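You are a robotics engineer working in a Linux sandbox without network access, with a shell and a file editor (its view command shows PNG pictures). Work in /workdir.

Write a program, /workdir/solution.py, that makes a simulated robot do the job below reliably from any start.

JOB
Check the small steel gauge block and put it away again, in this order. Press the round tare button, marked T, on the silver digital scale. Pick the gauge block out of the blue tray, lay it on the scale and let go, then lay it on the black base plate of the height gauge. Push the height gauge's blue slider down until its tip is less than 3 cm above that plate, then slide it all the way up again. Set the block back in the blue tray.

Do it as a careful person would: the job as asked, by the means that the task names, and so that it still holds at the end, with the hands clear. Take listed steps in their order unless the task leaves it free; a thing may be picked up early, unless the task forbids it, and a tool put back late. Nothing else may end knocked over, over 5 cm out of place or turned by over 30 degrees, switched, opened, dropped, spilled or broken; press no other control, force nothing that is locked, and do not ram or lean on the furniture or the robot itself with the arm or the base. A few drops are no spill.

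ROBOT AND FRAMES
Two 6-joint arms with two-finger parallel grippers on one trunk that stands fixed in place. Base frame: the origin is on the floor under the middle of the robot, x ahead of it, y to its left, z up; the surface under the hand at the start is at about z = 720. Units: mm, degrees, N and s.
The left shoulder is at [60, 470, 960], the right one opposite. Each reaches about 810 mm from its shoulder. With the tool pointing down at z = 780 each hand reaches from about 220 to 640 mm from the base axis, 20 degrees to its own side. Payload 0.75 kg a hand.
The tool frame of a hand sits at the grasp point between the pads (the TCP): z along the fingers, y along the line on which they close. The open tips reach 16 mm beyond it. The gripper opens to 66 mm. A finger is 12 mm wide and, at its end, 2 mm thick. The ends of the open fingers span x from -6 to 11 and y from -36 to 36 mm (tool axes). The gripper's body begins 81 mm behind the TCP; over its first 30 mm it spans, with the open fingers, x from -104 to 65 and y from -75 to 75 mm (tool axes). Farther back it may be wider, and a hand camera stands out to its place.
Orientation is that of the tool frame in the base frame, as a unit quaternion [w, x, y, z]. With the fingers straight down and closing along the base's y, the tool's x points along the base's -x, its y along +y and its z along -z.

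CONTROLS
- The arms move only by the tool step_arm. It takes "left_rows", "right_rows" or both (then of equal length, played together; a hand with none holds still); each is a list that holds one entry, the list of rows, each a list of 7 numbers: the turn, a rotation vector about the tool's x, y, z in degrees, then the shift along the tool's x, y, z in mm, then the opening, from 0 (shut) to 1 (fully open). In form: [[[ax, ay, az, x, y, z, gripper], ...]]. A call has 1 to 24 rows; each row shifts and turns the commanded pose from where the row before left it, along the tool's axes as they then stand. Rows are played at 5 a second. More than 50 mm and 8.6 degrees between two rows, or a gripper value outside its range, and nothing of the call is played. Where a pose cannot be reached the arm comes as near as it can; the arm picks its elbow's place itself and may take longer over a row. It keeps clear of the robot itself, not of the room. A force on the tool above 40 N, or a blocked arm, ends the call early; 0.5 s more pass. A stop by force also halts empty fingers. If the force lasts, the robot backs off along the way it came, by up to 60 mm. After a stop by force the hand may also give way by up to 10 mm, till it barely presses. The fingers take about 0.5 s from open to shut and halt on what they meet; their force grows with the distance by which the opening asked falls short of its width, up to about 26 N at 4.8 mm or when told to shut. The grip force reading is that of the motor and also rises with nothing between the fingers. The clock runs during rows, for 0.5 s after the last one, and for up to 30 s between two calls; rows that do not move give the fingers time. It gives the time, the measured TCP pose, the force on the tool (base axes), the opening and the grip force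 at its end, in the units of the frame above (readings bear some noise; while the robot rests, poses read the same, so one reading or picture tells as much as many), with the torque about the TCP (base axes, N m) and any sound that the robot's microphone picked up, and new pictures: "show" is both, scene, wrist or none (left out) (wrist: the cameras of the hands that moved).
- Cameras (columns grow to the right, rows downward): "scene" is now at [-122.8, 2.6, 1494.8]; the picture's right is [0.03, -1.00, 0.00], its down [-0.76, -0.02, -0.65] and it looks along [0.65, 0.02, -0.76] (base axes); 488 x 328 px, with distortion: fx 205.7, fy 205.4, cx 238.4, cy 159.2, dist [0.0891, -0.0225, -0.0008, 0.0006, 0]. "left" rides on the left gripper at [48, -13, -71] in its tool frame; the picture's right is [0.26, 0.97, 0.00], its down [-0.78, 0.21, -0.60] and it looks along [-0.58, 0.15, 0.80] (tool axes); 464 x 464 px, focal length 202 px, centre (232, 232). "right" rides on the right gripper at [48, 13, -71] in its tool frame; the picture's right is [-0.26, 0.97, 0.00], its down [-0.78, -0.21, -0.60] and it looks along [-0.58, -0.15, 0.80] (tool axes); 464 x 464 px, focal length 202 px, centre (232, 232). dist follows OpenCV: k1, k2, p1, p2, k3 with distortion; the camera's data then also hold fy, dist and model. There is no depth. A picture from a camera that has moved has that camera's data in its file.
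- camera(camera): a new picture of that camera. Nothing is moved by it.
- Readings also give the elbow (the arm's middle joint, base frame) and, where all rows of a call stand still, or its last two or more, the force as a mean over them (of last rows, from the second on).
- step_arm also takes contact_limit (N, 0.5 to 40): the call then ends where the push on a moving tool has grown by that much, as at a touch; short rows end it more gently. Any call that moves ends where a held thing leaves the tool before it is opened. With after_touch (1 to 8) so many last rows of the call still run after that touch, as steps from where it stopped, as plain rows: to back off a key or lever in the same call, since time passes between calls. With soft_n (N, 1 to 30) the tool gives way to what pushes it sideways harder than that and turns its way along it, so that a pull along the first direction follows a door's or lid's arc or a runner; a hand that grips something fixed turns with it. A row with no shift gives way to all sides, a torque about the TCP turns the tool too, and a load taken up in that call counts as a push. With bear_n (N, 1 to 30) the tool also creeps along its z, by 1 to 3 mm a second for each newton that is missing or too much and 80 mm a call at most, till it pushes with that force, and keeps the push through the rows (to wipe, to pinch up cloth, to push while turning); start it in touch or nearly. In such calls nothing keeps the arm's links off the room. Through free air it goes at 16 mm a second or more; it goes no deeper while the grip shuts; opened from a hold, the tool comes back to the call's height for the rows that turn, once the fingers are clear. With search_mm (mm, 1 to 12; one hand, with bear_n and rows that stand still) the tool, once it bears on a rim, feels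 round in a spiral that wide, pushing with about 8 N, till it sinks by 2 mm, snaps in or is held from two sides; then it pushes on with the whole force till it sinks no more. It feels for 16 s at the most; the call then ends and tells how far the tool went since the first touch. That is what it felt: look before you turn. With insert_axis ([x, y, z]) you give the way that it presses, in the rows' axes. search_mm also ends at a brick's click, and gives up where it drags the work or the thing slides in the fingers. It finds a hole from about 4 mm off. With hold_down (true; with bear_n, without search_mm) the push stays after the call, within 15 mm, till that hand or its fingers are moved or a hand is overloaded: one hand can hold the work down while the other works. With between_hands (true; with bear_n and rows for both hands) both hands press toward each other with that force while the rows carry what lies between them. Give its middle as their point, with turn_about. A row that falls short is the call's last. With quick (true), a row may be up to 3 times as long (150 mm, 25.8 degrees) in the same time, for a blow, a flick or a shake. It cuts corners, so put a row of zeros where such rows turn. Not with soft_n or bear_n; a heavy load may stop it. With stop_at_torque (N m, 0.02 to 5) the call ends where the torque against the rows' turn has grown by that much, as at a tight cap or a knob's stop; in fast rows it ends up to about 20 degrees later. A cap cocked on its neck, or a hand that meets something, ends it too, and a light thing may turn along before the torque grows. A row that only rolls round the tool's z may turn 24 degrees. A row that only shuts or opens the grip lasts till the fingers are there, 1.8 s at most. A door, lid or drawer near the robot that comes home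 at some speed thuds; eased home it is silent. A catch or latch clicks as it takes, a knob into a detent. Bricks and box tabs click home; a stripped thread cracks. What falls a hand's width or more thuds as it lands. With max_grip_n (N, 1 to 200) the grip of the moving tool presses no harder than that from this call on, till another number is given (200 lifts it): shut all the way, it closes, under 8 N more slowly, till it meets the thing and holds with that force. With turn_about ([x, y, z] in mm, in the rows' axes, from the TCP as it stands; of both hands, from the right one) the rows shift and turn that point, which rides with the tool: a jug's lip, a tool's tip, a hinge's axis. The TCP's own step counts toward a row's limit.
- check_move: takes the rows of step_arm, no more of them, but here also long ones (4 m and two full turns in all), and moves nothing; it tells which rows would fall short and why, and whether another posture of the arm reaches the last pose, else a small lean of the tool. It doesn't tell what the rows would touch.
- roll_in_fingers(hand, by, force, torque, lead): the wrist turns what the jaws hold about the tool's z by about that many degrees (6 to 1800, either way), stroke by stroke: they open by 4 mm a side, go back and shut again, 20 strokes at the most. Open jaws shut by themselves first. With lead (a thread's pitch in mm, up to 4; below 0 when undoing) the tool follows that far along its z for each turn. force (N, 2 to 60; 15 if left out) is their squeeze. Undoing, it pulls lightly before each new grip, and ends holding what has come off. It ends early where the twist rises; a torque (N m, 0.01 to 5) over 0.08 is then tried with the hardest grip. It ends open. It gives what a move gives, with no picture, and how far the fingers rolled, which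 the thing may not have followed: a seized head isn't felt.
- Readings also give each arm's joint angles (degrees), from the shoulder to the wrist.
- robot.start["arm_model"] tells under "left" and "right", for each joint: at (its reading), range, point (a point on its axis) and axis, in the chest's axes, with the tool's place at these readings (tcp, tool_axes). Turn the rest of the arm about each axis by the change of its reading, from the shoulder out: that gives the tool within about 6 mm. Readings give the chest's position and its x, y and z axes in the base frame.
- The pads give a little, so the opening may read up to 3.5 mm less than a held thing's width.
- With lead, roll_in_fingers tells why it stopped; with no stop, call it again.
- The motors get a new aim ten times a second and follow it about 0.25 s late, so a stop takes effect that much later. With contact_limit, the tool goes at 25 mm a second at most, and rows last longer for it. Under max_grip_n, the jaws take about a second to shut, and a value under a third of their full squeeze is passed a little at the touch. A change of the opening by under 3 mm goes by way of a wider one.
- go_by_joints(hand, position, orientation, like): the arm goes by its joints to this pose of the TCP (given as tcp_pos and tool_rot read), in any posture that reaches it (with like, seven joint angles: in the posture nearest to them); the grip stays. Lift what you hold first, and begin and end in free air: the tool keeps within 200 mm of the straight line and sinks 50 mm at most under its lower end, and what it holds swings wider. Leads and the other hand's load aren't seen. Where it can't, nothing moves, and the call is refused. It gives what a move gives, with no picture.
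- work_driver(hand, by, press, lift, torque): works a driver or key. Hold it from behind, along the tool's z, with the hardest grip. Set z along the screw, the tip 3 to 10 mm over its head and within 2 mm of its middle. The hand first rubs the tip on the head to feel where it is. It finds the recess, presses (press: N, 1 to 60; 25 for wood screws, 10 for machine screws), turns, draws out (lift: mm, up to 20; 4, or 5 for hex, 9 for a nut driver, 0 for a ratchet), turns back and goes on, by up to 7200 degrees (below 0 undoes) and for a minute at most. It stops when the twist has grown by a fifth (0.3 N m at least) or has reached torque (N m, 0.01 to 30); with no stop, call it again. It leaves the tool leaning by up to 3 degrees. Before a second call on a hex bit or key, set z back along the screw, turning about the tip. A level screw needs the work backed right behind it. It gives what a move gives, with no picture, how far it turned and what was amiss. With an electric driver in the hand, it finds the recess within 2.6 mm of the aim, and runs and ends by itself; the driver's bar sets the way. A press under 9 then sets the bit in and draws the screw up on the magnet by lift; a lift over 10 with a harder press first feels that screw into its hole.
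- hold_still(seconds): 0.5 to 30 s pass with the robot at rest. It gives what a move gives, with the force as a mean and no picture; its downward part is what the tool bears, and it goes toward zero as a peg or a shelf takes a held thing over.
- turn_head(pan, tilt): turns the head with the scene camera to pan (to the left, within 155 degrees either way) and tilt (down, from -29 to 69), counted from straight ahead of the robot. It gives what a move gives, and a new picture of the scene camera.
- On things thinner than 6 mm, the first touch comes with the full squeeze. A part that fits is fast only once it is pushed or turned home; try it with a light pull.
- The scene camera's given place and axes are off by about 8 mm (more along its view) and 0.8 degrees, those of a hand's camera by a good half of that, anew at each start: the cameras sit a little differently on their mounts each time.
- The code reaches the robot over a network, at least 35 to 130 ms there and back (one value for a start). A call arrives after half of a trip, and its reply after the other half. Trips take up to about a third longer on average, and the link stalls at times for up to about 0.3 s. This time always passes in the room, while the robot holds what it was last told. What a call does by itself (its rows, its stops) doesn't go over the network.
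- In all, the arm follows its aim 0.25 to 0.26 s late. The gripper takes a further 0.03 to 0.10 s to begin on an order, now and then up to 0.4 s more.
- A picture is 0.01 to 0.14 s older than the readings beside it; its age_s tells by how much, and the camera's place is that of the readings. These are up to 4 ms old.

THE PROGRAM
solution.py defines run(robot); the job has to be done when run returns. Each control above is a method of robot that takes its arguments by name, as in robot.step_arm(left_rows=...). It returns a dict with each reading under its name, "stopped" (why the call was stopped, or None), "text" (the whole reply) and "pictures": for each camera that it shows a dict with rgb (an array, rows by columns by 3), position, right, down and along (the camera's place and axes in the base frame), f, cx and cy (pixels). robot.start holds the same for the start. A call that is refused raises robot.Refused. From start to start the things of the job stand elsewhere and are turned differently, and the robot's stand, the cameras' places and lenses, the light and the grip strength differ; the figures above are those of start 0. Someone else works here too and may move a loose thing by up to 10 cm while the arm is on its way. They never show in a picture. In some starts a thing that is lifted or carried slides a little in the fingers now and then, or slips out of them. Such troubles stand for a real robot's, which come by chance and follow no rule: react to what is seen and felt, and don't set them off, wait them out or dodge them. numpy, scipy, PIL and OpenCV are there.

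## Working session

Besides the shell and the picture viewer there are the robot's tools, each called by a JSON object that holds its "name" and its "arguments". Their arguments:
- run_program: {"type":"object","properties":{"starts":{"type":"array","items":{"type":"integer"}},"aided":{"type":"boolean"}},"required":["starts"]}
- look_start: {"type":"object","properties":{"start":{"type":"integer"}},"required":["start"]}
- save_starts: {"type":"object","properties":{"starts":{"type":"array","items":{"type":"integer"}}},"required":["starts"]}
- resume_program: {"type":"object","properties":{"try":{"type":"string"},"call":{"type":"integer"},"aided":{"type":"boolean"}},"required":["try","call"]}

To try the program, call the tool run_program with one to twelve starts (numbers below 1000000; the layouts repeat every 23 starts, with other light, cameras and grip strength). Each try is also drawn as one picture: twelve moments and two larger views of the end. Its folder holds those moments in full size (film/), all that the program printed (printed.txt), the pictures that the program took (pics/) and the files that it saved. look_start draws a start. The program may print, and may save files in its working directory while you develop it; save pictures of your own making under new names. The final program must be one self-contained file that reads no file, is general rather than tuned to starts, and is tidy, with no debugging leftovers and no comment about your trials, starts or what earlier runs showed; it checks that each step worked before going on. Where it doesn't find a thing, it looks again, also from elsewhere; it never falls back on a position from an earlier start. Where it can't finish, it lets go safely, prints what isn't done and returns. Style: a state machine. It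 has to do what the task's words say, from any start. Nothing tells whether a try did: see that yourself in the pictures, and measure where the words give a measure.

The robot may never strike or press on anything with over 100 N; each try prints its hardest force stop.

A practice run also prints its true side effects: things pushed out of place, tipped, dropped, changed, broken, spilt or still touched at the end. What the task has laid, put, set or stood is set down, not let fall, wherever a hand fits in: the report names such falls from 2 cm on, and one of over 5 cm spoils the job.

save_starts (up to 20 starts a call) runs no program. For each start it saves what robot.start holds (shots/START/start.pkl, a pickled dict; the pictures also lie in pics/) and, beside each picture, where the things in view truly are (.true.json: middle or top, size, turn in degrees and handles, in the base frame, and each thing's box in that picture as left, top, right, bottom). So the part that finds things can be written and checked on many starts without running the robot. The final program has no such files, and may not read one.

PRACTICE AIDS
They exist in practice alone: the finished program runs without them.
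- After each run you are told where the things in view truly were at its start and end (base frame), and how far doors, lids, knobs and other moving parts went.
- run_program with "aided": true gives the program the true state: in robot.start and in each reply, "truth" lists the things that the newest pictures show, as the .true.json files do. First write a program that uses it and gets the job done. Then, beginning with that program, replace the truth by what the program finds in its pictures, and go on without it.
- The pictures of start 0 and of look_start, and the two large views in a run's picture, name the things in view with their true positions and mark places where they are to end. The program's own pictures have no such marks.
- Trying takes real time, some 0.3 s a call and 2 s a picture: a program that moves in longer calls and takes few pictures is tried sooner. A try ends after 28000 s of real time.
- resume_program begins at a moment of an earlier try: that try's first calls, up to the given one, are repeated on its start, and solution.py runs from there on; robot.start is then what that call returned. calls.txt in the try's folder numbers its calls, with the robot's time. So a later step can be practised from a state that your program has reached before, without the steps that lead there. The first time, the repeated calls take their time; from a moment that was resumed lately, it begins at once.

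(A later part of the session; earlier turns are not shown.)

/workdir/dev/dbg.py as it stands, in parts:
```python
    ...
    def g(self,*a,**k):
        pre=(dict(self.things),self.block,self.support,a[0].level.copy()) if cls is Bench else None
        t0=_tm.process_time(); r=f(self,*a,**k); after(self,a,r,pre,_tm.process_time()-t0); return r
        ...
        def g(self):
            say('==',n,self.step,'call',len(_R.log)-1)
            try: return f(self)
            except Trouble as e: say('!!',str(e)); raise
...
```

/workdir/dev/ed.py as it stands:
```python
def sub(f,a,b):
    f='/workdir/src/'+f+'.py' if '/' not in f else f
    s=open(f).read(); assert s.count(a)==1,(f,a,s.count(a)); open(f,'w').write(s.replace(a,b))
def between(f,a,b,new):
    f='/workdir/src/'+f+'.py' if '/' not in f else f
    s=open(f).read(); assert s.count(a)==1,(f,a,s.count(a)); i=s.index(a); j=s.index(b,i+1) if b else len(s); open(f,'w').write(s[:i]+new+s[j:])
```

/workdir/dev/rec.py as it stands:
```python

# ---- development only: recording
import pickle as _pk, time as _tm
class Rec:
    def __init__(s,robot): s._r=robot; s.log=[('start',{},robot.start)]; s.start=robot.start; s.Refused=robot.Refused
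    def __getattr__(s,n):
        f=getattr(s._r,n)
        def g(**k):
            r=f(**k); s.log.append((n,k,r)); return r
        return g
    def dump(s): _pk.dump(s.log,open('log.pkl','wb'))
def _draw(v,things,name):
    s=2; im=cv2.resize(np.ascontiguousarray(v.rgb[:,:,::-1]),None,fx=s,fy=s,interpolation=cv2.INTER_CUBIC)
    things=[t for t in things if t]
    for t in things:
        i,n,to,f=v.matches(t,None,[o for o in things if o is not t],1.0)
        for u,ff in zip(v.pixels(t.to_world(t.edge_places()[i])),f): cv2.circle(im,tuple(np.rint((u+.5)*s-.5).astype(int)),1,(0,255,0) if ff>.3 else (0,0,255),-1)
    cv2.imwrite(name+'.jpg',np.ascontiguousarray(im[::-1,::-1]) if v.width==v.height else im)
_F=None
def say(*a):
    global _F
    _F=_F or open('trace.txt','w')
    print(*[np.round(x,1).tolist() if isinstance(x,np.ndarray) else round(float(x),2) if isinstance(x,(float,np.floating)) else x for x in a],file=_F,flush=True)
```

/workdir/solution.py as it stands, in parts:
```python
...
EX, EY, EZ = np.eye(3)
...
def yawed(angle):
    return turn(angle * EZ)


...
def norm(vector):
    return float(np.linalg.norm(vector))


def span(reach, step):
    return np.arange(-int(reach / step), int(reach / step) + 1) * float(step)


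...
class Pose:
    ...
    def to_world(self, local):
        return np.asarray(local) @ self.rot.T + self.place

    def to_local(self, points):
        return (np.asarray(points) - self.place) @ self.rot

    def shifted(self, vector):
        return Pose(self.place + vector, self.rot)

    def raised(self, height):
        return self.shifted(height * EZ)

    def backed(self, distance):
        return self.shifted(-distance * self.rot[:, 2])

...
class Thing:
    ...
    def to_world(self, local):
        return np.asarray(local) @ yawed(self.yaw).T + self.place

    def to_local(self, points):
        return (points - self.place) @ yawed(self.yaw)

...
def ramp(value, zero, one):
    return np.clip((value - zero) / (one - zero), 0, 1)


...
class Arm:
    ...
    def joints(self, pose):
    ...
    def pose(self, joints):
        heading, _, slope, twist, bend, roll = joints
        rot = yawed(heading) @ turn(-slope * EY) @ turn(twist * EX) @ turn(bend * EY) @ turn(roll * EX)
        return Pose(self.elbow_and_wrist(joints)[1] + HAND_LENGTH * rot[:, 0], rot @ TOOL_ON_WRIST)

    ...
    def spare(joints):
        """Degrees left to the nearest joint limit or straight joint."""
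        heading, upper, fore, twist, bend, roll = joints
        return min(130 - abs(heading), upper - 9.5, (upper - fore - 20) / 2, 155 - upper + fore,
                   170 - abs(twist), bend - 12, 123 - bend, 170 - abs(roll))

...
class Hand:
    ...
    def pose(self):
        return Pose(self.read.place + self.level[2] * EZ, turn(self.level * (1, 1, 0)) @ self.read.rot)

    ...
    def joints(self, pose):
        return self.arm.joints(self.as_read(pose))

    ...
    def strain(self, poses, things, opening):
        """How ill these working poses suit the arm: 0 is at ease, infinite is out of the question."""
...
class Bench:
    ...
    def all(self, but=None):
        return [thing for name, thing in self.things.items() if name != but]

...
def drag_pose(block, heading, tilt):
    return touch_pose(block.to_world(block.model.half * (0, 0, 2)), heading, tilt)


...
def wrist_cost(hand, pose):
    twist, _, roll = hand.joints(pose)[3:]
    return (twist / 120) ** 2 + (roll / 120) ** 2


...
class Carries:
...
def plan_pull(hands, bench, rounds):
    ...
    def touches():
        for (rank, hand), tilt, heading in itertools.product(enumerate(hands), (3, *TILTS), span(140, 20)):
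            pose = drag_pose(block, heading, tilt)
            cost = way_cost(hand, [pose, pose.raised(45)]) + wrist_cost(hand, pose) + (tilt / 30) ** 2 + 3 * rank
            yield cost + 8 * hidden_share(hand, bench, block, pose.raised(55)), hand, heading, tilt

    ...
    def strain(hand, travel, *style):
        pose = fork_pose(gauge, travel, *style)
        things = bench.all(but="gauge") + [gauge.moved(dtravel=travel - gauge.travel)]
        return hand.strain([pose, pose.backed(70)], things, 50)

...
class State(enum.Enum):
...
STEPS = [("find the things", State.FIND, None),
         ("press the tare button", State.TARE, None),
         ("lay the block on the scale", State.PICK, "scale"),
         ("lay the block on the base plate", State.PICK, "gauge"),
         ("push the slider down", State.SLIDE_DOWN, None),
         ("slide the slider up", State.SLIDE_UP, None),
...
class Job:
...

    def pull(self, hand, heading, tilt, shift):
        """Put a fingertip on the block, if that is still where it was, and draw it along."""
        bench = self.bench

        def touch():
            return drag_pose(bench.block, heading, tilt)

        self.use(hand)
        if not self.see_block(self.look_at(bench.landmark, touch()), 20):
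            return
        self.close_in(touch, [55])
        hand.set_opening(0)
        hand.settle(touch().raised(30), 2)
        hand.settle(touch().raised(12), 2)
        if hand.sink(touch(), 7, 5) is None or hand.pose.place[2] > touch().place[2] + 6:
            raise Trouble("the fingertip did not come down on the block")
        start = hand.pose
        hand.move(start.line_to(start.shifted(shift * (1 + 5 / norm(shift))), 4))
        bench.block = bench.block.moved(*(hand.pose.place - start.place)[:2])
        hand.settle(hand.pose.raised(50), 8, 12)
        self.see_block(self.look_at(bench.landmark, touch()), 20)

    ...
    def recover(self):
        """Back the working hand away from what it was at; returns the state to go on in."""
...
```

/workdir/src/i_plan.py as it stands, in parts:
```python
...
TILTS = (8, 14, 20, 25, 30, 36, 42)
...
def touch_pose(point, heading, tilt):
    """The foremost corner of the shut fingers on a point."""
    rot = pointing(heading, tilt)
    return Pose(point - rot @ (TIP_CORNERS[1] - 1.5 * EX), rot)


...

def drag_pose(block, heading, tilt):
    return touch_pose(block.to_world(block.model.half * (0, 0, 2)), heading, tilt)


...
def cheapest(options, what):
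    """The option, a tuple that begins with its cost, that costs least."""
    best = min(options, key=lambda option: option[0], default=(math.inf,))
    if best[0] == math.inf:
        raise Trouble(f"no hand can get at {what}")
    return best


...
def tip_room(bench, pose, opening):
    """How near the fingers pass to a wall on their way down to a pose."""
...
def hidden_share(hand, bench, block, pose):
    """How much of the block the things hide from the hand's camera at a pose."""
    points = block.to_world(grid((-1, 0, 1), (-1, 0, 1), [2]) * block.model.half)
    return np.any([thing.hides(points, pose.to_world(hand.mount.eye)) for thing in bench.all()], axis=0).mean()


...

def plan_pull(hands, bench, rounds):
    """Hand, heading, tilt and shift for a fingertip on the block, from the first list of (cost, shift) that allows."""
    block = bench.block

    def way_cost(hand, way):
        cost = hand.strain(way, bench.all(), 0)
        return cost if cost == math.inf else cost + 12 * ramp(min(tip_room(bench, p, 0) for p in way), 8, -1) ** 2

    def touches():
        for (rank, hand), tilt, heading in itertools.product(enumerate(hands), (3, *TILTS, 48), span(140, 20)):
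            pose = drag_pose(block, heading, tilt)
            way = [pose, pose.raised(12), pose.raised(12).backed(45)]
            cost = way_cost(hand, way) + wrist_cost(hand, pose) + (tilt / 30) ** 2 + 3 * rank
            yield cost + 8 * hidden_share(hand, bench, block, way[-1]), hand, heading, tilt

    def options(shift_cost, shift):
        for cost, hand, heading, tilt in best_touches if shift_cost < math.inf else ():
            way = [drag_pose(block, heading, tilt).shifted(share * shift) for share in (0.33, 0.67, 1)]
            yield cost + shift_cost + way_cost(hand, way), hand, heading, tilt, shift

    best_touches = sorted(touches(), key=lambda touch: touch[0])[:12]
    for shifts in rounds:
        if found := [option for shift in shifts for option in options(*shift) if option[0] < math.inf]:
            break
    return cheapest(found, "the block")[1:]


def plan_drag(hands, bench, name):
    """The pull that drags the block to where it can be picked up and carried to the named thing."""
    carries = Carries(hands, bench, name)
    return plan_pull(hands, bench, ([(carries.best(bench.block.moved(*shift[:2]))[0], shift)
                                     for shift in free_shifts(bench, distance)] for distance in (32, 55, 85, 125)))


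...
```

```bash
cd /workdir && cat > dev/x_under.py <<'E'
import random as _rnd
STEPS[1:]=[(n,State.PICK,n) for n in ("gauge","tray","gauge","tray")]+[("clear",State.CLEAR,None)]
_ns=Job.next_step
def _n2(j):
    if j.target=='gauge':
        _rnd.seed(str(j.hand.pose.place)); B=j.bench; g=B.things['gauge']
        for _ in range(30):
            loc=np.array([_rnd.uniform(4,26),_rnd.uniform(-28,28),40]); shift=(g.to_world(loc)-B.block.place)*(1,1,0); o=[]
            for h in j.hands:
                for tilt in (48,42,36):
                    for heading in span(100,10):
                        p=drag_pose(B.block,heading,tilt); e=p.shifted(shift*(1+5/norm(shift)))
                        if h.arm.spare(h.joints(e))>1:
                            o.append((h.strain([p,p.raised(12).backed(45),p.shifted(shift/2),e,e.raised(15)],B.all(),0)+wrist_cost(h,p),h,heading,tilt))
            r=min(o,key=lambda x:x[0],default=(math.inf,))
            if r[0]<9:
                say('  PUSH',loc,r[0],r[1].side,*r[2:])
                try: j.pull(*r[1:],shift); say('  PUSHED to',g.to_local(B.block.place))
                except Trouble as e: say('  PUSH failed',str(e)); j.recover()
                break
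    return _ns(j)
Job.next_step=_n2
E
cat src/*.py dev/rec.py dev/dbg.py dev/x_under.py > solution.py; python -c "exec(open('solution.py').read())"
```

```text
(no output)
```

{"name": "run_program", "arguments": {"starts": [0,1,4,5,8,12,16,20]}}

```text
start 0: the program ran to its end; ended at 335 s after 190 calls; force stops 0; side effects: none; picture: runs/030_start0/film.png
truly, at the start (base frame, mm): digital scale tare button middle [432.0, -85.0, 739.0], slid to -0.0 (shut 0.0, open 2.0); gauge block middle [398.0, 150.0, 728.0], turned -90.0 degrees; digital scale pan top [536.0, -30.0, 738.0], turned -90.0 degrees; height gauge plate top [566.0, 250.0, 760.0], turned -90.0 degrees; gauge slider middle [653.0, 247.0, 908.0], slid to 1.5 (shut 0.0, open 90.0); parts tray top [398.0, 150.0, 724.0], turned 0.0 degrees; parts tray middle [398.0, 150.0, 737.0], turned 0.0 degrees; height gauge middle [593.0, 250.0, 858.0], turned -90.0 degrees; digital scale middle [518.0, -30.0, 729.0], turned -90.0 degrees
truly, at the end (base frame, mm): digital scale tare button middle [432.0, -85.0, 739.0], slid to -0.0 (shut 0.0, open 2.0); gauge block middle [398.0, 154.0, 728.0], turned -91.0 degrees; digital scale pan top [536.0, -30.0, 738.0], turned -90.0 degrees; height gauge plate top [566.0, 250.0, 760.0], turned -90.0 degrees; gauge slider middle [653.0, 247.0, 907.0], slid to 2.4 (shut 0.0, open 90.0); parts tray top [397.0, 153.0, 724.0], turned 0.0 degrees
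truly, parts that move: digital scale tare button slides from 0 (shut) to 2 (open) mm: -0 at the start, -0 to -0 on the way, -0 at the end; gauge slider slides from 0 (shut) to 90 (open) mm: 1.5 at the start, 1.5 to 2.4 on the way, 2.4 at the end
The job is done.

start 1: the program ran to its end; ended at 352 s after 185 calls; force stops 0; side effects: none; picture: runs/030_start1/film.png
truly, at the start (base frame, mm): digital scale tare button middle [334.0, -150.0, 739.0], slid to -0.0 (shut 0.0, open 2.0); gauge block middle [300.0, 85.0, 728.0], turned -90.0 degrees; digital scale pan top [438.0, -95.0, 738.0], turned -90.0 degrees; height gauge plate top [468.0, 185.0, 760.0], turned -90.0 degrees; gauge slider middle [555.0, 182.0, 908.0], slid to 1.5 (shut 0.0, open 90.0); parts tray top [300.0, 85.0, 724.0], turned 0.0 degrees; parts tray middle [300.0, 85.0, 737.0], turned 0.0 degrees; digital scale middle [420.0, -95.0, 729.0], turned -90.0 degrees; height gauge middle [495.0, 185.0, 858.0], turned -90.0 degrees
truly, at the end (base frame, mm): digital scale tare button middle [334.0, -150.0, 739.0], slid to -0.0 (shut 0.0, open 2.0); gauge block middle [290.0, 83.0, 728.0], turned -90.0 degrees; digital scale pan top [438.0, -95.0, 738.0], turned -90.0 degrees; height gauge plate top [468.0, 185.0, 760.0], turned -90.0 degrees; gauge slider middle [555.0, 182.0, 907.0], slid to 2.3 (shut 0.0, open 90.0); parts tray top [300.0, 85.0, 724.0], turned 0.0 degrees; wiping cloth middle [505.0, 580.0, 730.0], turned -87.0 degrees
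truly, parts that move: digital scale tare button slides from 0 (shut) to 2 (open) mm: -0 at the start, -0 to -0 on the way, -0 at the end; gauge slider slides from 0 (shut) to 90 (open) mm: 1.5 at the start, 1.5 to 2.3 on the way, 2.3 at the end
The job is done.

start 4: the program ran to its end; ended at 337 s after 182 calls; force stops 0; side effects: none; picture: runs/030_start4/film.png
truly, at the start (base frame, mm): digital scale tare button middle [364.0, -35.0, 739.0], slid to -0.0 (shut 0.0, open 2.0); gauge block middle [330.0, 200.0, 728.0], turned -90.0 degrees; digital scale pan top [468.0, 20.0, 738.0], turned -90.0 degrees; height gauge plate top [498.0, 300.0, 760.0], turned -90.0 degrees; gauge slider middle [585.0, 297.0, 908.0], slid to 1.5 (shut 0.0, open 90.0); parts tray top [330.0, 200.0, 724.0], turned 0.0 degrees; parts tray middle [330.0, 200.0, 737.0], turned 0.0 degrees; digital scale middle [450.0, 20.0, 729.0], turned -90.0 degrees; height gauge middle [525.0, 300.0, 858.0], turned -90.0 degrees
truly, at the end (base frame, mm): gauge block middle [315.0, 199.0, 728.0], turned -92.0 degrees; digital scale pan top [468.0, 20.0, 738.0], turned -90.0 degrees; height gauge plate top [498.0, 300.0, 760.0], turned -90.0 degrees; gauge slider middle [585.0, 297.0, 907.0], slid to 2.1 (shut 0.0, open 90.0); parts tray top [329.0, 200.0, 724.0], turned 0.0 degrees
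truly, parts that move: digital scale tare button slides from 0 (shut) to 2 (open) mm: -0 at the start, -0 to -0 on the way, -0 at the end; gauge slider slides from 0 (shut) to 90 (open) mm: 1.5 at the start, 1.5 to 2.1 on the way, 2.1 at the end
The job is done.

start 5: the program ran to its end; ended at 321 s after 184 calls; force stops 0; side effects: none; picture: runs/030_start5/film.png
truly, at the start (base frame, mm): digital scale tare button middle [322.0, -371.0, 739.0], slid to -0.0 (shut 0.0, open 2.0); gauge block middle [464.0, -181.0, 728.0], turned -135.0 degrees; digital scale pan top [434.0, -406.0, 738.0], turned -135.0 degrees; height gauge plate top [653.0, -229.0, 760.0], turned -135.0 degrees; gauge slider middle [713.0, -293.0, 908.0], slid to 1.5 (shut 0.0, open 90.0); parts tray top [464.0, -181.0, 724.0], turned -45.0 degrees; milled part middle [735.0, 571.0, 946.0], turned -135.0 degrees; digital scale middle [422.0, -393.0, 729.0], turned -135.0 degrees; milled part middle [819.0, 486.0, 976.0], turned -135.0 degrees
truly, at the end (base frame, mm): digital scale tare button middle [322.0, -371.0, 739.0], slid to -0.0 (shut 0.0, open 2.0); gauge block middle [474.0, -169.0, 728.0], turned -114.0 degrees; digital scale pan top [434.0, -406.0, 738.0], turned -135.0 degrees; height gauge plate top [653.0, -229.0, 760.0], turned -135.0 degrees; gauge slider middle [713.0, -293.0, 907.0], slid to 2.1 (shut 0.0, open 90.0); parts tray top [461.0, -183.0, 724.0], turned -45.0 degrees; digital scale middle [422.0, -393.0, 729.0], turned -135.0 degrees; aluminium blank middle [475.0, -595.0, 732.0], turned -132.0 degrees
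truly, parts that move: digital scale tare button slides from 0 (shut) to 2 (open) mm: -0 at the start, -0 to -0 on the way, -0 at the end; gauge slider slides from 0 (shut) to 90 (open) mm: 1.5 at the start, 1.5 to 2.1 on the way, 2.1 at the end
The job is done.

start 8: the program ran to its end; ended at 387 s after 197 calls; force stops 0; side effects: none; picture: runs/030_start8/film.png
truly, at the start (base frame, mm): digital scale tare button middle [384.0, -156.0, 739.0], slid to -0.0 (shut 0.0, open 2.0); gauge block middle [350.0, 79.0, 728.0], turned -90.0 degrees; digital scale pan top [488.0, -101.0, 738.0], turned -90.0 degrees; height gauge plate top [518.0, 179.0, 760.0], turned -90.0 degrees; gauge slider middle [605.0, 176.0, 908.0], slid to 1.5 (shut 0.0, open 90.0); parts tray top [350.0, 79.0, 724.0], turned 0.0 degrees; parts tray middle [350.0, 79.0, 737.0], turned 0.0 degrees; digital scale middle [470.0, -101.0, 729.0], turned -90.0 degrees; height gauge middle [545.0, 179.0, 858.0], turned -90.0 degrees
truly, at the end (base frame, mm): digital scale tare button middle [384.0, -156.0, 739.0], slid to -0.0 (shut 0.0, open 2.0); gauge block middle [350.0, 78.0, 728.0], turned -90.0 degrees; digital scale pan top [488.0, -101.0, 738.0], turned -90.0 degrees; height gauge plate top [518.0, 179.0, 760.0], turned -90.0 degrees; gauge slider middle [605.0, 176.0, 907.0], slid to 2.3 (shut 0.0, open 90.0); parts tray top [350.0, 79.0, 724.0], turned 0.0 degrees; milled part middle [306.0, 873.0, 1007.0], turned -90.0 degrees
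truly, parts that move: digital scale tare button slides from 0 (shut) to 2 (open) mm: -0 at the start, -0 to -0 on the way, -0 at the end; gauge slider slides from 0 (shut) to 90 (open) mm: 1.5 at the start, 1.5 to 2.3 on the way, 2.3 at the end
Could not pick up the block: the block slipped out of the fingers.
The job is done.

start 12: the program ran to its end; ended at 362 s after 180 calls; force stops 0; side effects: none; picture: runs/030_start12/film.png
truly, at the start (base frame, mm): digital scale tare button middle [434.0, 65.0, 739.0], slid to -0.0 (shut 0.0, open 2.0); gauge block middle [400.0, 300.0, 728.0], turned -90.0 degrees; digital scale pan top [538.0, 120.0, 738.0], turned -90.0 degrees; height gauge plate top [568.0, 400.0, 760.0], turned -90.0 degrees; gauge slider middle [655.0, 397.0, 908.0], slid to 1.5 (shut 0.0, open 90.0); parts tray top [400.0, 300.0, 724.0], turned 0.0 degrees
truly, at the end (base frame, mm): gauge block middle [402.0, 300.0, 728.0], turned -89.0 degrees; digital scale pan top [538.0, 120.0, 738.0], turned -90.0 degrees; height gauge plate top [568.0, 400.0, 760.0], turned -90.0 degrees; gauge slider middle [655.0, 397.0, 907.0], slid to 2.0 (shut 0.0, open 90.0); parts tray top [400.0, 300.0, 724.0], turned 0.0 degrees; parts tray middle [400.0, 300.0, 737.0], turned 0.0 degrees
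truly, parts that move: digital scale tare button slides from 0 (shut) to 2 (open) mm: -0 at the start, -0 to -0 on the way, -0 at the end; gauge slider slides from 0 (shut) to 90 (open) mm: 1.5 at the start, 1.5 to 2 on the way, 2 at the end
The job is done.

start 16: the program ran to its end; ended at 372 s after 189 calls; force stops 0; side effects: none; picture: runs/030_start16/film.png
truly, at the start (base frame, mm): digital scale tare button middle [250.0, -151.0, 739.0], slid to -0.0 (shut 0.0, open 2.0); gauge block middle [392.0, 39.0, 728.0], turned -135.0 degrees; digital scale pan top [363.0, -186.0, 738.0], turned -135.0 degrees; height gauge plate top [582.0, -9.0, 760.0], turned -135.0 degrees; gauge slider middle [641.0, -73.0, 908.0], slid to 1.5 (shut 0.0, open 90.0); parts tray top [392.0, 39.0, 724.0], turned -45.0 degrees; digital scale middle [350.0, -173.0, 729.0], turned -135.0 degrees; parts tray middle [392.0, 39.0, 737.0], turned -45.0 degrees; aluminium blank middle [403.0, -375.0, 732.0], turned -132.0 degrees; chip brush middle [580.0, -233.0, 728.0], turned -129.0 degrees
truly, at the end (base frame, mm): digital scale tare button middle [250.0, -151.0, 739.0], slid to -0.0 (shut 0.0, open 2.0); gauge block middle [391.0, 42.0, 728.0], turned -134.0 degrees; digital scale pan top [363.0, -186.0, 738.0], turned -135.0 degrees; height gauge plate top [582.0, -9.0, 760.0], turned -135.0 degrees; gauge slider middle [641.0, -73.0, 907.0], slid to 2.4 (shut 0.0, open 90.0); parts tray top [392.0, 39.0, 724.0], turned -45.0 degrees; milled part middle [322.0, -541.0, 732.0], turned -139.0 degrees; aluminium blank middle [403.0, -375.0, 732.0], turned -132.0 degrees; milled part middle [664.0, 713.0, 946.0], turned -135.0 degrees
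truly, parts that move: digital scale tare button slides from 0 (shut) to 2 (open) mm: -0 at the start, -0 to -0 on the way, -0 at the end; gauge slider slides from 0 (shut) to 90 (open) mm: 1.5 at the start, 1.5 to 2.4 on the way, 2.4 at the end
The job is done.

start 20: the program ran to its end; ended at 323 s after 180 calls; force stops 0; side effects: none; picture: runs/030_start20/film.png
truly, at the start (base frame, mm): digital scale tare button middle [324.0, -35.0, 739.0], slid to -0.0 (shut 0.0, open 2.0); gauge block middle [290.0, 200.0, 728.0], turned -90.0 degrees; digital scale pan top [428.0, 20.0, 738.0], turned -90.0 degrees; height gauge plate top [458.0, 300.0, 760.0], turned -90.0 degrees; gauge slider middle [545.0, 297.0, 908.0], slid to 1.5 (shut 0.0, open 90.0); parts tray top [290.0, 200.0, 724.0], turned 0.0 degrees; parts tray middle [290.0, 200.0, 737.0], turned 0.0 degrees; height gauge middle [485.0, 300.0, 858.0], turned -90.0 degrees; milled part middle [650.0, -260.0, 732.0], turned -94.0 degrees
truly, at the end (base frame, mm): gauge block middle [317.0, 194.0, 728.0], turned -89.0 degrees; digital scale pan top [428.0, 20.0, 738.0], turned -90.0 degrees; height gauge plate top [458.0, 300.0, 760.0], turned -90.0 degrees; gauge slider middle [545.0, 297.0, 907.0], slid to 2.2 (shut 0.0, open 90.0); parts tray top [290.0, 192.0, 724.0], turned 0.0 degrees; height gauge middle [485.0, 300.0, 858.0], turned -90.0 degrees
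truly, parts that move: digital scale tare button slides from 0 (shut) to 2 (open) mm: -0 at the start, -0 to -0 on the way, -0 at the end; gauge slider slides from 0 (shut) to 90 (open) mm: 1.5 at the start, 1.5 to 2.2 on the way, 2.2 at the end
The job is done.
```

```bash
cd /workdir && python dev/sum.py 030; for d in runs/030_*; do echo $d; grep -E 'PUSH|plan_pull|carry' $d/trace.txt | cut -c1-100 | tr '\n' ';'; echo; done
```

```text
030_start0 335s |find |pick |seek s-1n |lay s+0 |check s+1 |pick s-1n |lay s-1 |check |pick s-2n |lay s+1 |check s+3 |pick s-2n |lay s-1 |check |clear
030_start1 352s |find |pick |seek s-1n |lay s+1 |check s+2 |pick s-0n |lay s+1 |check |pick s+0n |lay s+2 |check s+1 |pick s+0n |lay s-2 |check |clear
030_start4 337s |find 03ov.44 |pick |seek s-1n |lay s+2 |check s+2 |pick s-0n |lay s+1 |check |pick s-0n |lay s+2 |check s+2 |pick s-3n |lay s+2 |check |clear
030_start5 321s |find |pick |seek s+1n |lay s+1 |check s+1 |pick s+0n |lay s+2 |check |pick s+0n |lay 33trX s+6 |check |pick s-2n |lay s-1 |check |clear
030_start8 387s |find |pick |seek s-0n |lay s+3 |check s+3 |pick s-2n |lay s+3 |check |pick s-1n |lay s+1 |check s+1 |pick s-2n !!the block slipped out of the fingers!! |pick |seek s-1n |lay s+1 |check |clear
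030_start12 362s |find |pick |seek s-0n |lay 10svX 12trX 13svX s+3 |check 19fbX |pick |seek 21sbX s-0n |lay s-0 |check |pick s+1n |lay s+5 |check s+2 46fb.34 |pick s+0n |lay s-1 |check |clear
030_start16 372s |find 03ov.42 |pick |seek s+0n |lay s+4 |check s+1 |pick s+0n |lay s+2 |check |pick s-1n |lay s+2 |check s+1 |pick s-1n |lay s+7 |check |clear
030_start20 323s |find |pick |seek s-1n |lay s+2 |check s+3 |pick s-0n |lay s-0 |check |pick s-1n |lay s+1 |check s+0 |pick s-3n |lay s+0 |check |clear
runs/030_start0
  carry 1.66 left 20 0 44.0;  PUSH [17.6, -14.2, 40.0] 1.98 left 30.0 48;  PUSHED to [-59.2, -20.7, 40.0];  carry 1.74 left 25 2 44.0;  carry 1.62 left 20 2 44.0;  PUSH [15.0, 13.1, 40.0] 3.01 left 10.0 48;  PUSHED to [-55.5, -16.5, 40.0];  carry 1.18 left 20 2 44.0;
runs/030_start1
  carry 2.12 left 20 0 44.0;  PUSH [16.9, 3.2, 40.0] 3.12 left 30.0 48;  PUSHED to [-57.3, -24.4, 40.0];  carry 1.07 left 14 2 44.0;  carry 2.05 left 20 2 44.0;  PUSH [18.5, -11.9, 40.0] 2.15 left 30.0 48;  PUSHED to [-56.7, -26.1, 40.0];  carry 1.14 left 20 2 44.0;
runs/030_start12
  carry 2.14 left 8 0 44.0;  PUSH [10.2, 19.9, 40.0] 2.59 left -50.0 48;  PUSH failed the block was not where it had been;  carry 7.03 left 36 0 44.0;  carry 2.3 left 8 0 44.0;  PUSH [25.9, 14.5, 40.0] 4.18 left -30.0 48;  PUSHED to [-54.7, 19.7, 40.0];  carry 2.16 left 8 2 44.0;
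runs/030_start16
  carry 3.4 left 36 1 59.0;  PUSH [7.2, -1.2, 40.0] 4.68 right 10.0 48;  PUSHED to [-52.8, 0.5, 40.0];  carry 3.3 left 36 3 59.0;  carry 3.55 left 36 3 59.0;  PUSH [8.4, -26.6, 40.0] 2.02 right 20.0 48;  PUSHED to [-61.0, -2.9, 40.0];  carry 2.96 left 30 3 59.0;
runs/030_start20
  carry 2.21 left 14 2 44.0;  PUSH [13.8, 15.3, 40.0] 3.64 left 20.0 48;  PUSHED to [-53.5, -25.2, 40.0];  carry 2.28 left 20 2 44.0;  carry 1.82 left 20 2 44.0;  PUSH [8.9, 12.0, 40.0] 3.07 left 20.0 48;  PUSHED to [-56.1, -2.6, 40.0];  carry 2.06 left 20 0 44.0;
runs/030_start4
  carry 1.64 left 20 0 44.0;  PUSH [4.5, -8.0, 40.0] 2.09 left 20.0 42;  PUSHED to [6.7, 2.2, 40.0];  carry 7.22 left 36 0 44.0;  carry 2.82 left 20 0 44.0;  PUSH [18.8, -25.7, 40.0] 2.23 left 40.0 48;  PUSHED to [-59.9, 3.6, 40.0];  carry 1.55 left 20 2 44.0;
runs/030_start5
  carry 1.77 right 20 3 59.0;  PUSH [14.1, -21.6, 40.0] 1.8 right -30.0 48;  PUSHED to [-59.5, 8.5, 40.0];  carry 2.4 right 20 3 59.0;  carry 1.69 right 20 3 59.0;  PUSH [16.7, 15.3, 40.0] 3.75 right -20.0 48;  PUSH failed the block has moved;  carry 9.5 right 30 3 59.0;
runs/030_start8
  carry 1.78 left 20 0 44.0;  PUSH [14.1, 6.0, 40.0] 2.51 left 30.0 48;  PUSHED to [-45.0, 24.6, 40.0];  carry 1.52 left 20 2 44.0;  carry 1.79 left 20 2 44.0;  PUSH [15.4, 20.1, 40.0] 3.24 left 20.0 48;  PUSHED to [-42.4, 23.3, 40.0];  carry 1.52 left 25 2 44.0;  carry 1.11 left 20 2 44.0;
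```

```bash
cd /workdir && awk '/PUSH \[/{p=1} p{print} /PUSHED/{if(p) exit}' runs/030_start0/trace.txt | cut -c1-150; echo; awk '/PUSH \[/{p=1} p{print} /PUSHED/{if(p) exit}' runs/030_start4/trace.txt | cut -c1-150; awk '/== lay 1/{p=1} p{print} /== lay 2/{exit}' runs/030_start12/trace.txt | grep -v '^   #' | cut -c1-150
```

```text
  PUSH [17.6, -14.2, 40.0] 1.98 left 30.0 48
   #43 l 101.1 11 [448.6, 178.3, 885.3] miss [2.5, 0.9, 12.1] F [-7.7, 13.3, 2.5] w 65.9 0.0 j 29.4
   #44 l 102.0 1 [446.1, 178.5, 873.5] miss [-0.0, 1.1, 0.3] F [-8.4, 12.3, 2.7] w 65.9 0.0 j 30.7
   #45 l 102.8 0 [446.2, 178.2, 873.5] miss  F [-6.7, 8.9, 2.3] w 65.9 0.1 j 30.8
  14sv OK gauge 0.56 0.67 [592.8, 260.2, 720.0] 1.56 2.04 lv [1.1, -1.5, 4.6]  1.1s
  15fb OK 0 0.72 0.75 [531.4, 232.9, 760.0] -41.15 0.0 lv [1.1, -1.3, 3.9] gauge 0.6s
   #46 l 106.2 4 [494.3, 209.9, 827.5] miss [-2.9, -3.2, -0.8] F [-10.8, 10.2, 4.4] w 65.9 0.0 j 37.4
   #47 l 107.1 1 [498.2, 212.0, 827.6] miss [1.0, -1.1, -0.7] F [-10.0, 10.3, 4.2] w 65.9 0.0 j 37.6
   #48 l 107.9 0 [498.3, 211.9, 827.6] miss  F [-9.0, 10.0, 5.2] w 65.9 0.0 j 37.6
  16fb OK 0 0.69 0.75 [531.8, 231.7, 760.0] -42.63 0.0 lv [1.0, -1.1, 3.8] gauge 0.9s
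   #49 l 110.6 0 [499.0, 211.8, 828.0] miss  F [-5.6, 5.4, 4.0] w 0.2 18.0 j 37.6
   #50 l 111.6 1 [512.6, 221.4, 812.0] miss [-1.1, 0.2, 0.4] F [-11.5, 10.1, 5.6] w 0.2 17.3 j 40.1
   #51 l 112.5 1 [527.2, 229.5, 797.4] miss [0.6, 0.9, -0.8] F [-11.0, 8.4, 6.6] w 0.2 17.8 j 42.8
   #52 l 113.5 1 [527.3, 229.5, 792.2] miss [0.7, 0.9, 0.4] F [-10.2, 9.4, 6.8] w 0.2 18.3 j 43.6
   #53 l 114.5 1 [528.4, 227.6, 790.4] miss [1.8, -1.0, 1.2] F [-4.2, 4.4, 5.1] w 0.2 17.5 j 43.8
   #54 l 115.5 1 [528.7, 227.3, 790.7] miss [2.1, -1.3, 2.8] F [3.6, -3.7, 4.0] w 0.2 18.1 j 43.9
   #55 l 116.5 1 [527.1, 228.7, 787.8] miss [0.5, 0.1, -0.4] F [-1.5, 1.7, 4.7] w 0.2 17.8 j 44.1
   #56 l 117.4 1 [527.4, 228.6, 787.7] miss [0.8, -0.0, 2.4] F [5.3, -5.0, 5.1] w 0.2 18.4 j 44.1
   #57 l 118.4 1 [527.3, 228.5, 787.4] miss [0.7, -0.1, 2.2] F [2.5, -3.0, 7.5] w 0.2 18.4 j 44.1
   #58 l 119.3 1 [527.3, 228.4, 787.4] miss [0.7, -0.2, 2.5] F [1.4, -1.1, 9.0] w 0.2 17.8 j 44.1
  sink 7.1 miss [0.7, -0.2, 1.2]
   #59 l 124.3 21 [603.6, 238.8, 778.8] miss [-6.6, -0.8, -8.6] F [-14.4, 9.6, 9.1] w 0.2 18.0 j 53.2
   #60 l 125.3 1 [602.4, 240.8, 778.7] miss [-1.2, 2.0, -15.1] F [3.7, -2.9, -2.2] w 0.2 17.9 j 53.2
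   #61 l 126.2 1 [601.4, 241.1, 784.4] miss [-2.2, 2.3, -9.4] F [16.3, -12.5, -9.4] w 0.2 18.2 j 52.4
   #62 l 127.2 1 [603.4, 239.6, 793.3] miss [-0.2, 0.8, -0.5] F [12.7, -9.8, -8.5] w 0.2 18.0 j 51.5
   #63 l 128.3 2 [577.7, 222.7, 825.5] miss [2.6, -0.1, 1.5] F [16.6, -12.0, -8.3] w 0.2 18.0 j 45.9
   #64 l 129.5 2 [518.4, 190.8, 875.5] miss [-0.8, 0.1, 2.3] F [14.2, -13.4, -6.6] w 0.2 17.8 j 36.7
   #65 l 131.3 0 [517.2, 191.5, 875.0] miss  F [12.4, -10.1, -6.6] w 65.9 0.1 j 36.7
   #66 l 132.1 0 [517.1, 191.5, 875.1] miss  F [11.5, -11.1, -6.5] w 65.9 0.0 j 36.6
  17sv OK gauge 0.57 0.63 [591.7, 258.1, 720.0] 1.63 2.77 lv [1.3, -1.2, 5.7]  2.0s
  18sb OK 0 0.49 0.63 [536.5, 231.0, 760.0] 133.06 0.0 lv [1.3, -1.2, 5.7] gauge 5.9s
  19fb OK 0 0.49 0.63 [536.5, 231.0, 760.0] 133.06 0.0 lv [1.3, -1.2, 5.7] gauge 6.3s
  PUSHED to [-59.2, -20.7, 40.0]

  PUSH [4.5, -8.0, 40.0] 2.09 left 20.0 42
   #41 l 98.0 4 [380.3, 273.2, 894.5] miss [1.3, -1.6, 11.2] F [1.3, -0.5, 5.8] w 65.9 0.1 j 6.1
   #42 l 98.7 0 [380.2, 273.3, 894.4] miss  F [2.1, 1.2, 4.0] w 65.9 0.0 j 6.1
  14sv OK gauge 0.62 0.65 [529.5, 323.0, 720.0] 2.61 2.06 lv [-0.3, -1.5, 5.5]  1.1s
  15fb OK 0 0.68 0.75 [467.9, 317.2, 760.0] 3.08 0.0 lv [-0.4, -1.4, 4.1] gauge 0.8s
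   #43 l 102.3 4 [431.4, 308.8, 830.1] miss [-4.2, 3.3, -2.1] F [-7.8, 5.2, 5.6] w 65.9 0.0 j 19.3
   #44 l 103.3 1 [436.2, 305.6, 832.0] miss [0.6, 0.1, -0.2] F [-8.5, 6.2, 4.1] w 65.9 0.0 j 19.4
   #45 l 104.0 0 [436.4, 305.5, 832.1] miss  F [-8.0, 5.2, 4.2] w 65.9 0.0 j 19.4
  16fb OK 0 0.62 0.75 [470.9, 315.2, 760.0] 3.08 0.0 lv [-0.4, -1.3, 1.2] gauge 0.6s
   #46 l 106.4 0 [437.1, 305.3, 829.4] miss  F [-4.7, 2.3, 4.5] w 0.0 16.1 j 19.5
   #47 l 107.4 1 [453.5, 309.1, 813.6] miss [-0.9, -0.0, 0.1] F [-8.4, 4.6, 6.0] w 0.0 15.6 j 23.4
   #48 l 108.3 1 [466.1, 314.5, 798.8] miss [-0.9, 0.8, 0.1] F [-9.1, 4.0, 4.9] w 0.0 15.9 j 26.5
   #49 l 109.3 1 [468.6, 313.3, 793.6] miss [1.6, -0.4, 0.8] F [-5.3, 2.9, 6.2] w 0.0 15.7 j 27.7
   #50 l 110.2 1 [467.8, 313.5, 790.0] miss [0.8, -0.2, -0.1] F [-7.0, 5.6, 5.1] w 0.0 16.7 j 28.2
   #51 l 111.2 1 [468.2, 313.0, 789.2] miss [1.2, -0.7, 1.7] F [-3.8, 2.4, 6.7] w 0.0 16.8 j 28.5
   #52 l 112.2 1 [469.1, 312.5, 789.0] miss [2.1, -1.2, 2.3] F [0.1, 1.7, 8.0] w 0.0 16.1 j 28.6
   #53 l 113.1 1 [469.0, 312.6, 788.8] miss [2.0, -1.1, 2.3] F [2.8, -0.8, 7.0] w 0.0 15.4 j 28.6
  sink 6.3 miss [2.0, -1.1, 2.1]
   #54 l 117.5 18 [534.6, 307.9, 787.2] miss [-5.4, -0.4, -1.6] F [-13.2, 4.7, 12.7] w 0.0 16.1 j 35.3
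   #55 l 118.4 1 [532.7, 308.5, 787.2] miss [-1.9, 0.6, -15.0] F [4.8, -3.0, -3.2] w 0.0 16.0 j 35.1
   #56 l 119.4 1 [532.4, 309.9, 792.9] miss [-2.2, 2.0, -9.3] F [11.3, -8.1, -10.6] w 0.0 15.7 j 34.2
   #57 l 120.3 1 [534.6, 309.2, 802.2] miss [0.0, 1.3, 0.0] F [13.0, -5.8, -10.2] w 0.0 16.4 j 33.1
   #58 l 121.5 2 [507.3, 298.1, 836.6] miss [0.9, -0.5, 1.0] F [12.4, -6.3, -10.2] w 0.0 15.1 j 26.1
   #59 l 122.7 2 [451.1, 279.3, 885.0] miss [0.3, 0.0, 1.7] F [10.5, -8.1, -7.1] w 0.0 16.5 j 14.9
   #60 l 124.4 0 [450.2, 279.9, 885.0] miss  F [8.1, -6.9, -8.1] w 65.8 0.1 j 14.9
   #61 l 125.2 0 [450.1, 279.9, 885.0] miss  F [8.1, -6.1, -7.7] w 65.8 0.1 j 14.8
  17sv OK gauge 0.61 0.58 [528.0, 319.6, 720.0] 2.77 2.29 lv [-0.1, -1.8, 5.2]  1.9s
  18fb OK 0 0.71 0.75 [532.7, 312.2, 760.0] 4.74 0.0 lv [-0.2, -1.7, 3.2] gauge 0.4s
  PUSHED to [6.7, 2.2, 40.0]
== lay 1 call 21
  10sv FAIL lv [0.5, 0.4, 1.0]  1.2s
  11sv OK gauge 0.57 0.2 [592.8, 402.0, 720.0] 0.96 0.14 lv [0.7, 1.3, 4.8]  1.4s
  12tr FAIL lv [0.7, 1.3, 4.8]  0.6s
  13sv FAIL lv [0.7, 1.3, 4.8]  1.3s
  14sv OK gauge 0.56 0.2 [591.7, 396.9, 720.0] 1.58 0.14 lv [-0.8, 1.4, 4.0]  1.5s
  sink 6.69 miss [0.9, -0.2, 2.6]
== check 1 call 47
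  15sv OK gauge 0.55 0.24 [593.4, 401.0, 720.0] 1.74 -0.86 lv [0.1, 1.2, 6.6]  1.1s
  16fb OK 0 0.78 0.75 [527.6, 420.3, 760.0] 33.43 0.0 lv [0.1, 1.2, 4.6] gauge 0.3s
  PUSH [10.2, 19.9, 40.0] 2.59 left -50.0 48
  17sv OK gauge 0.61 0.69 [600.9, 406.6, 720.0] 1.92 2.04 lv [1.0, -0.0, 3.5]  2.3s
  18fb OK 0 0.64 0.74 [532.0, 426.4, 760.0] 34.03 0.0 lv [1.2, 0.1, 2.9] gauge 0.8s
  19fb FAIL lv [1.2, 0.1, 2.9] gauge 8.6s
  PUSH failed the block was not where it had been
== recover 1 call 56
== pick 2 call 56
== seek_block 2 call 56
  20sv OK gauge 0.58 0.54 [592.6, 402.4, 720.0] 1.61 0.81 lv [0.6, 1.7, 5.2]  1.6s
  21sb FAIL lv [0.6, 1.7, 5.2] gauge 11.8s
  22ch [532.0, 426.4, 760.0] -> [632.0, 361.4, 735.0] [747.0, 806.4, 735.0] [397.0, 266.4, 735.0]
  23sv OK gauge 0.6 0.55 [591.8, 402.1, 720.0] 1.31 1.99 lv [1.1, 0.6, 3.3]  1.0s
  24sb OK 0 0.56 0.75 [588.9, 355.0, 760.0] 38.03 0.0 lv [1.1, 0.6, 3.3] gauge 2.7s
  carry 7.03 left 36 0 44.0
  25sv OK gauge 0.62 0.65 [591.7, 403.2, 720.0] 1.39 2.24 lv [1.2, 0.3, 3.2]  1.7s
  26fb OK 0 0.76 0.75 [588.3, 355.5, 760.0] 37.18 0.0 lv [1.1, 0.3, 2.0] gauge 0.4s
  27fb OK 0 0.73 0.75 [588.8, 353.8, 760.0] 37.6 0.0 lv [0.9, 0.6, 1.7] gauge 1.5s
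  28fb OK 0 0.74 0.75 [589.5, 354.5, 760.0] 38.08 0.0 lv [1.1, 0.2, 1.7] gauge 1.0s
  sink None miss [-0.1, 1.2, -0.4]
== lay 2 call 79
```

```bash
cd /workdir && python - <<'E'
import sys; sys.path.insert(0,'dev')
from ed import *
sub('i_plan','(3, *TILTS, 48)','(3, *TILTS)')
E
sed -i "s/^V=.*/V={'now':((3,*TILTS),up,(0,)),'back':((3,*TILTS),bk,(0,)),'backoff':((3,*TILTS),bk,(0,1)),'backoff.7':((3,*TILTS),bk,(0,.7)),'44':((3,*TILTS,44),bk,(0,.7))}/" dev/feas.py
export OMP_NUM_THREADS=1 OPENBLAS_NUM_THREADS=1; (timeout 560 python dev/feas.py 0 > /tmp/f0.txt &  timeout 560 python dev/feas.py 1 > /tmp/f1.txt; wait); cat /tmp/f[01].txt
```

```text
0 [593. 250.] {'now': 4, 'back': 3, 'backoff': 1, 'backoff.7': 2, '44': 0}
4 [525. 300.] {'now': 4, 'back': 3, 'backoff': 0, 'backoff.7': 1, '44': 0}
8 [545. 179.] {'now': 5, 'back': 3, 'backoff': 0, 'backoff.7': 1, '44': 0}
12 [595. 400.] {'now': 4, 'back': 3, 'backoff': 1, 'backoff.7': 1, '44': 0}
16 [601. -28.] {'now': 13, 'back': 12, 'backoff': 8, 'backoff.7': 11, '44': 7}
20 [485. 300.] {'now': 4, 'back': 3, 'backoff': 0, 'backoff.7': 1, '44': 0}
1 [495. 185.] {'now': 5, 'back': 3, 'backoff': 1, 'backoff.7': 2, '44': 0}
5 [ 673. -248.] {'now': 11, 'back': 9, 'backoff': 5, 'backoff.7': 7, '44': 5}
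9 [545. 186.] {'now': 5, 'back': 3, 'backoff': 0, 'backoff.7': 1, '44': 0}
13 [545. 429.] {'now': 4, 'back': 3, 'backoff': 0, 'backoff.7': 0, '44': 0}
17 [495. 169.] {'now': 5, 'back': 3, 'backoff': 0, 'backoff.7': 0, '44': 0}
21 [536. 300.] {'now': 4, 'back': 3, 'backoff': 0, 'backoff.7': 1, '44': 0}
```

```bash
cd /workdir && python - <<'E'
import sys; sys.path.insert(0,'dev')
from ed import *
sub('i_plan','''def drag_pose(block, heading, tilt):
    return touch_pose(block.to_world(block.model.half * (0, 0, 2)), heading, tilt)
''','''def drag_pose(block, heading, tilt, share):
    """A fingertip on the block's top, that share of the way from its middle to its near edge."""
    half, back = block.model.half, yawed(heading - block.yaw) @ -EX
    edge = back / np.abs(back / half).max()
    return touch_pose(block.to_world(half * (0, 0, 2) + share * edge), heading, tilt)
''')
between('i_plan','def plan_pull(','def plan_drag(','''def plan_pull(hands, bench, rounds):
    """Hand, touch and shift for a fingertip on the block, from the first list of (cost, shift) that allows one."""
    block = bench.block

    def way_cost(hand, way):
        cost = hand.strain(way, bench.all(), 0)
        return cost if cost == math.inf else cost + 12 * ramp(min(tip_room(bench, p, 0) for p in way), 8, -1) ** 2

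    def touches():
        styles = [(tilt, 0) for tilt in (3, *TILTS)] + [(TILTS[-1], 0.55)]
        for (rank, hand), (tilt, share), heading in itertools.product(enumerate(hands), styles, span(140, 20)):
            pose = drag_pose(block, heading, tilt, share)
            way = [pose, pose.raised(12), pose.raised(12).backed(45)]
            cost = way_cost(hand, way) + wrist_cost(hand, pose) + (tilt / 30) ** 2 + 3 * share + 3 * rank
            yield cost + 8 * hidden_share(hand, bench, block, way[-1]), hand, (heading, tilt, share)

    def options(shift_cost, shift):
        for cost, hand, touch in best_touches if shift_cost < math.inf else ():
            way = [drag_pose(block, *touch).shifted(shift * i / 3) for i in (1, 2, 3)]
            yield cost + shift_cost + way_cost(hand, way), hand, touch, shift

    best_touches = sorted(touches(), key=lambda touch: touch[0])[:12]
    for shifts in rounds:
        if found := [option for shift in shifts for option in options(*shift) if option[0] < math.inf]:
            break
    return cheapest(found, "the block")[1:]


''')
sub('j_job','def pull(self, hand, heading, tilt, shift):','def pull(self, hand, style, shift):')
sub('j_job','return drag_pose(bench.block, heading, tilt)','return drag_pose(bench.block, *style)')
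E
sed -n '/^def plan_pull/,/^def plan_tip/p' src/i_plan.py | tail -16
cat > dev/x_under.py <<'E'
import random as _rnd
STEPS[1:]=[(n,State.PICK,n) for n in ("gauge","tray","gauge","tray")]+[("clear",State.CLEAR,None)]
_ns=Job.next_step
def _n2(j):
    if j.target=='gauge':
        _rnd.seed(str(j.hand.pose.place)); B=j.bench; g=B.things['gauge']
        loc=np.array([_rnd.uniform(14,30),_rnd.uniform(-22,22),40])
        for _ in range(14):
            left=(g.to_world(loc)-B.block.place)*(1,1,0); o=[]
            if norm(left)<8: break
            shift=left*(0.7 if norm(left)>45 else 1)
            for h in j.hands:
                for tilt,share in ((42,.55),(42,0),(36,0)):
                    for heading in span(100,10):
                        p=drag_pose(B.block,heading,tilt,share); e=p.shifted(shift*(1+5/norm(shift)))
                        if h.arm.spare(h.joints(e))>1:
                            o.append((h.strain([p,p.raised(12).backed(45),p.shifted(shift/2),e],B.all(),0)+wrist_cost(h,p)+share*3,h,(heading,tilt,share)))
            r=min(o,key=lambda x:x[0],default=(math.inf,))
            if r[0]<14:
                say('  PUSH',loc,r[0],r[1].side,*r[2:])
                try: j.pull(*r[1:],shift); say('  PUSHED to',g.to_local(B.block.place))
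                except Trouble as e: say('  PUSH failed',str(e)); j.recover(); break
                if norm(left)<=45: break
            else: loc[0]-=3
    return _ns(j)
Job.next_step=_n2
E
cat src/*.py dev/rec.py dev/dbg.py dev/x_under.py > solution.py; python -c "exec(open('solution.py').read())"
```

```text
    best_touches = sorted(touches(), key=lambda touch: touch[0])[:12]
    for shifts in rounds:
        if found := [option for shift in shifts for option in options(*shift) if option[0] < math.inf]:
            break
    return cheapest(found, "the block")[1:]


def plan_drag(hands, bench, name):
    """The pull that drags the block to where it can be picked up and carried to the named thing."""
    carries = Carries(hands, bench, name)
    return plan_pull(hands, bench, ([(carries.best(bench.block.moved(*shift[:2]))[0], shift)
                                     for shift in free_shifts(bench, distance)] for distance in (32, 55, 85, 125)))


def plan_tip(hands, bench):
```

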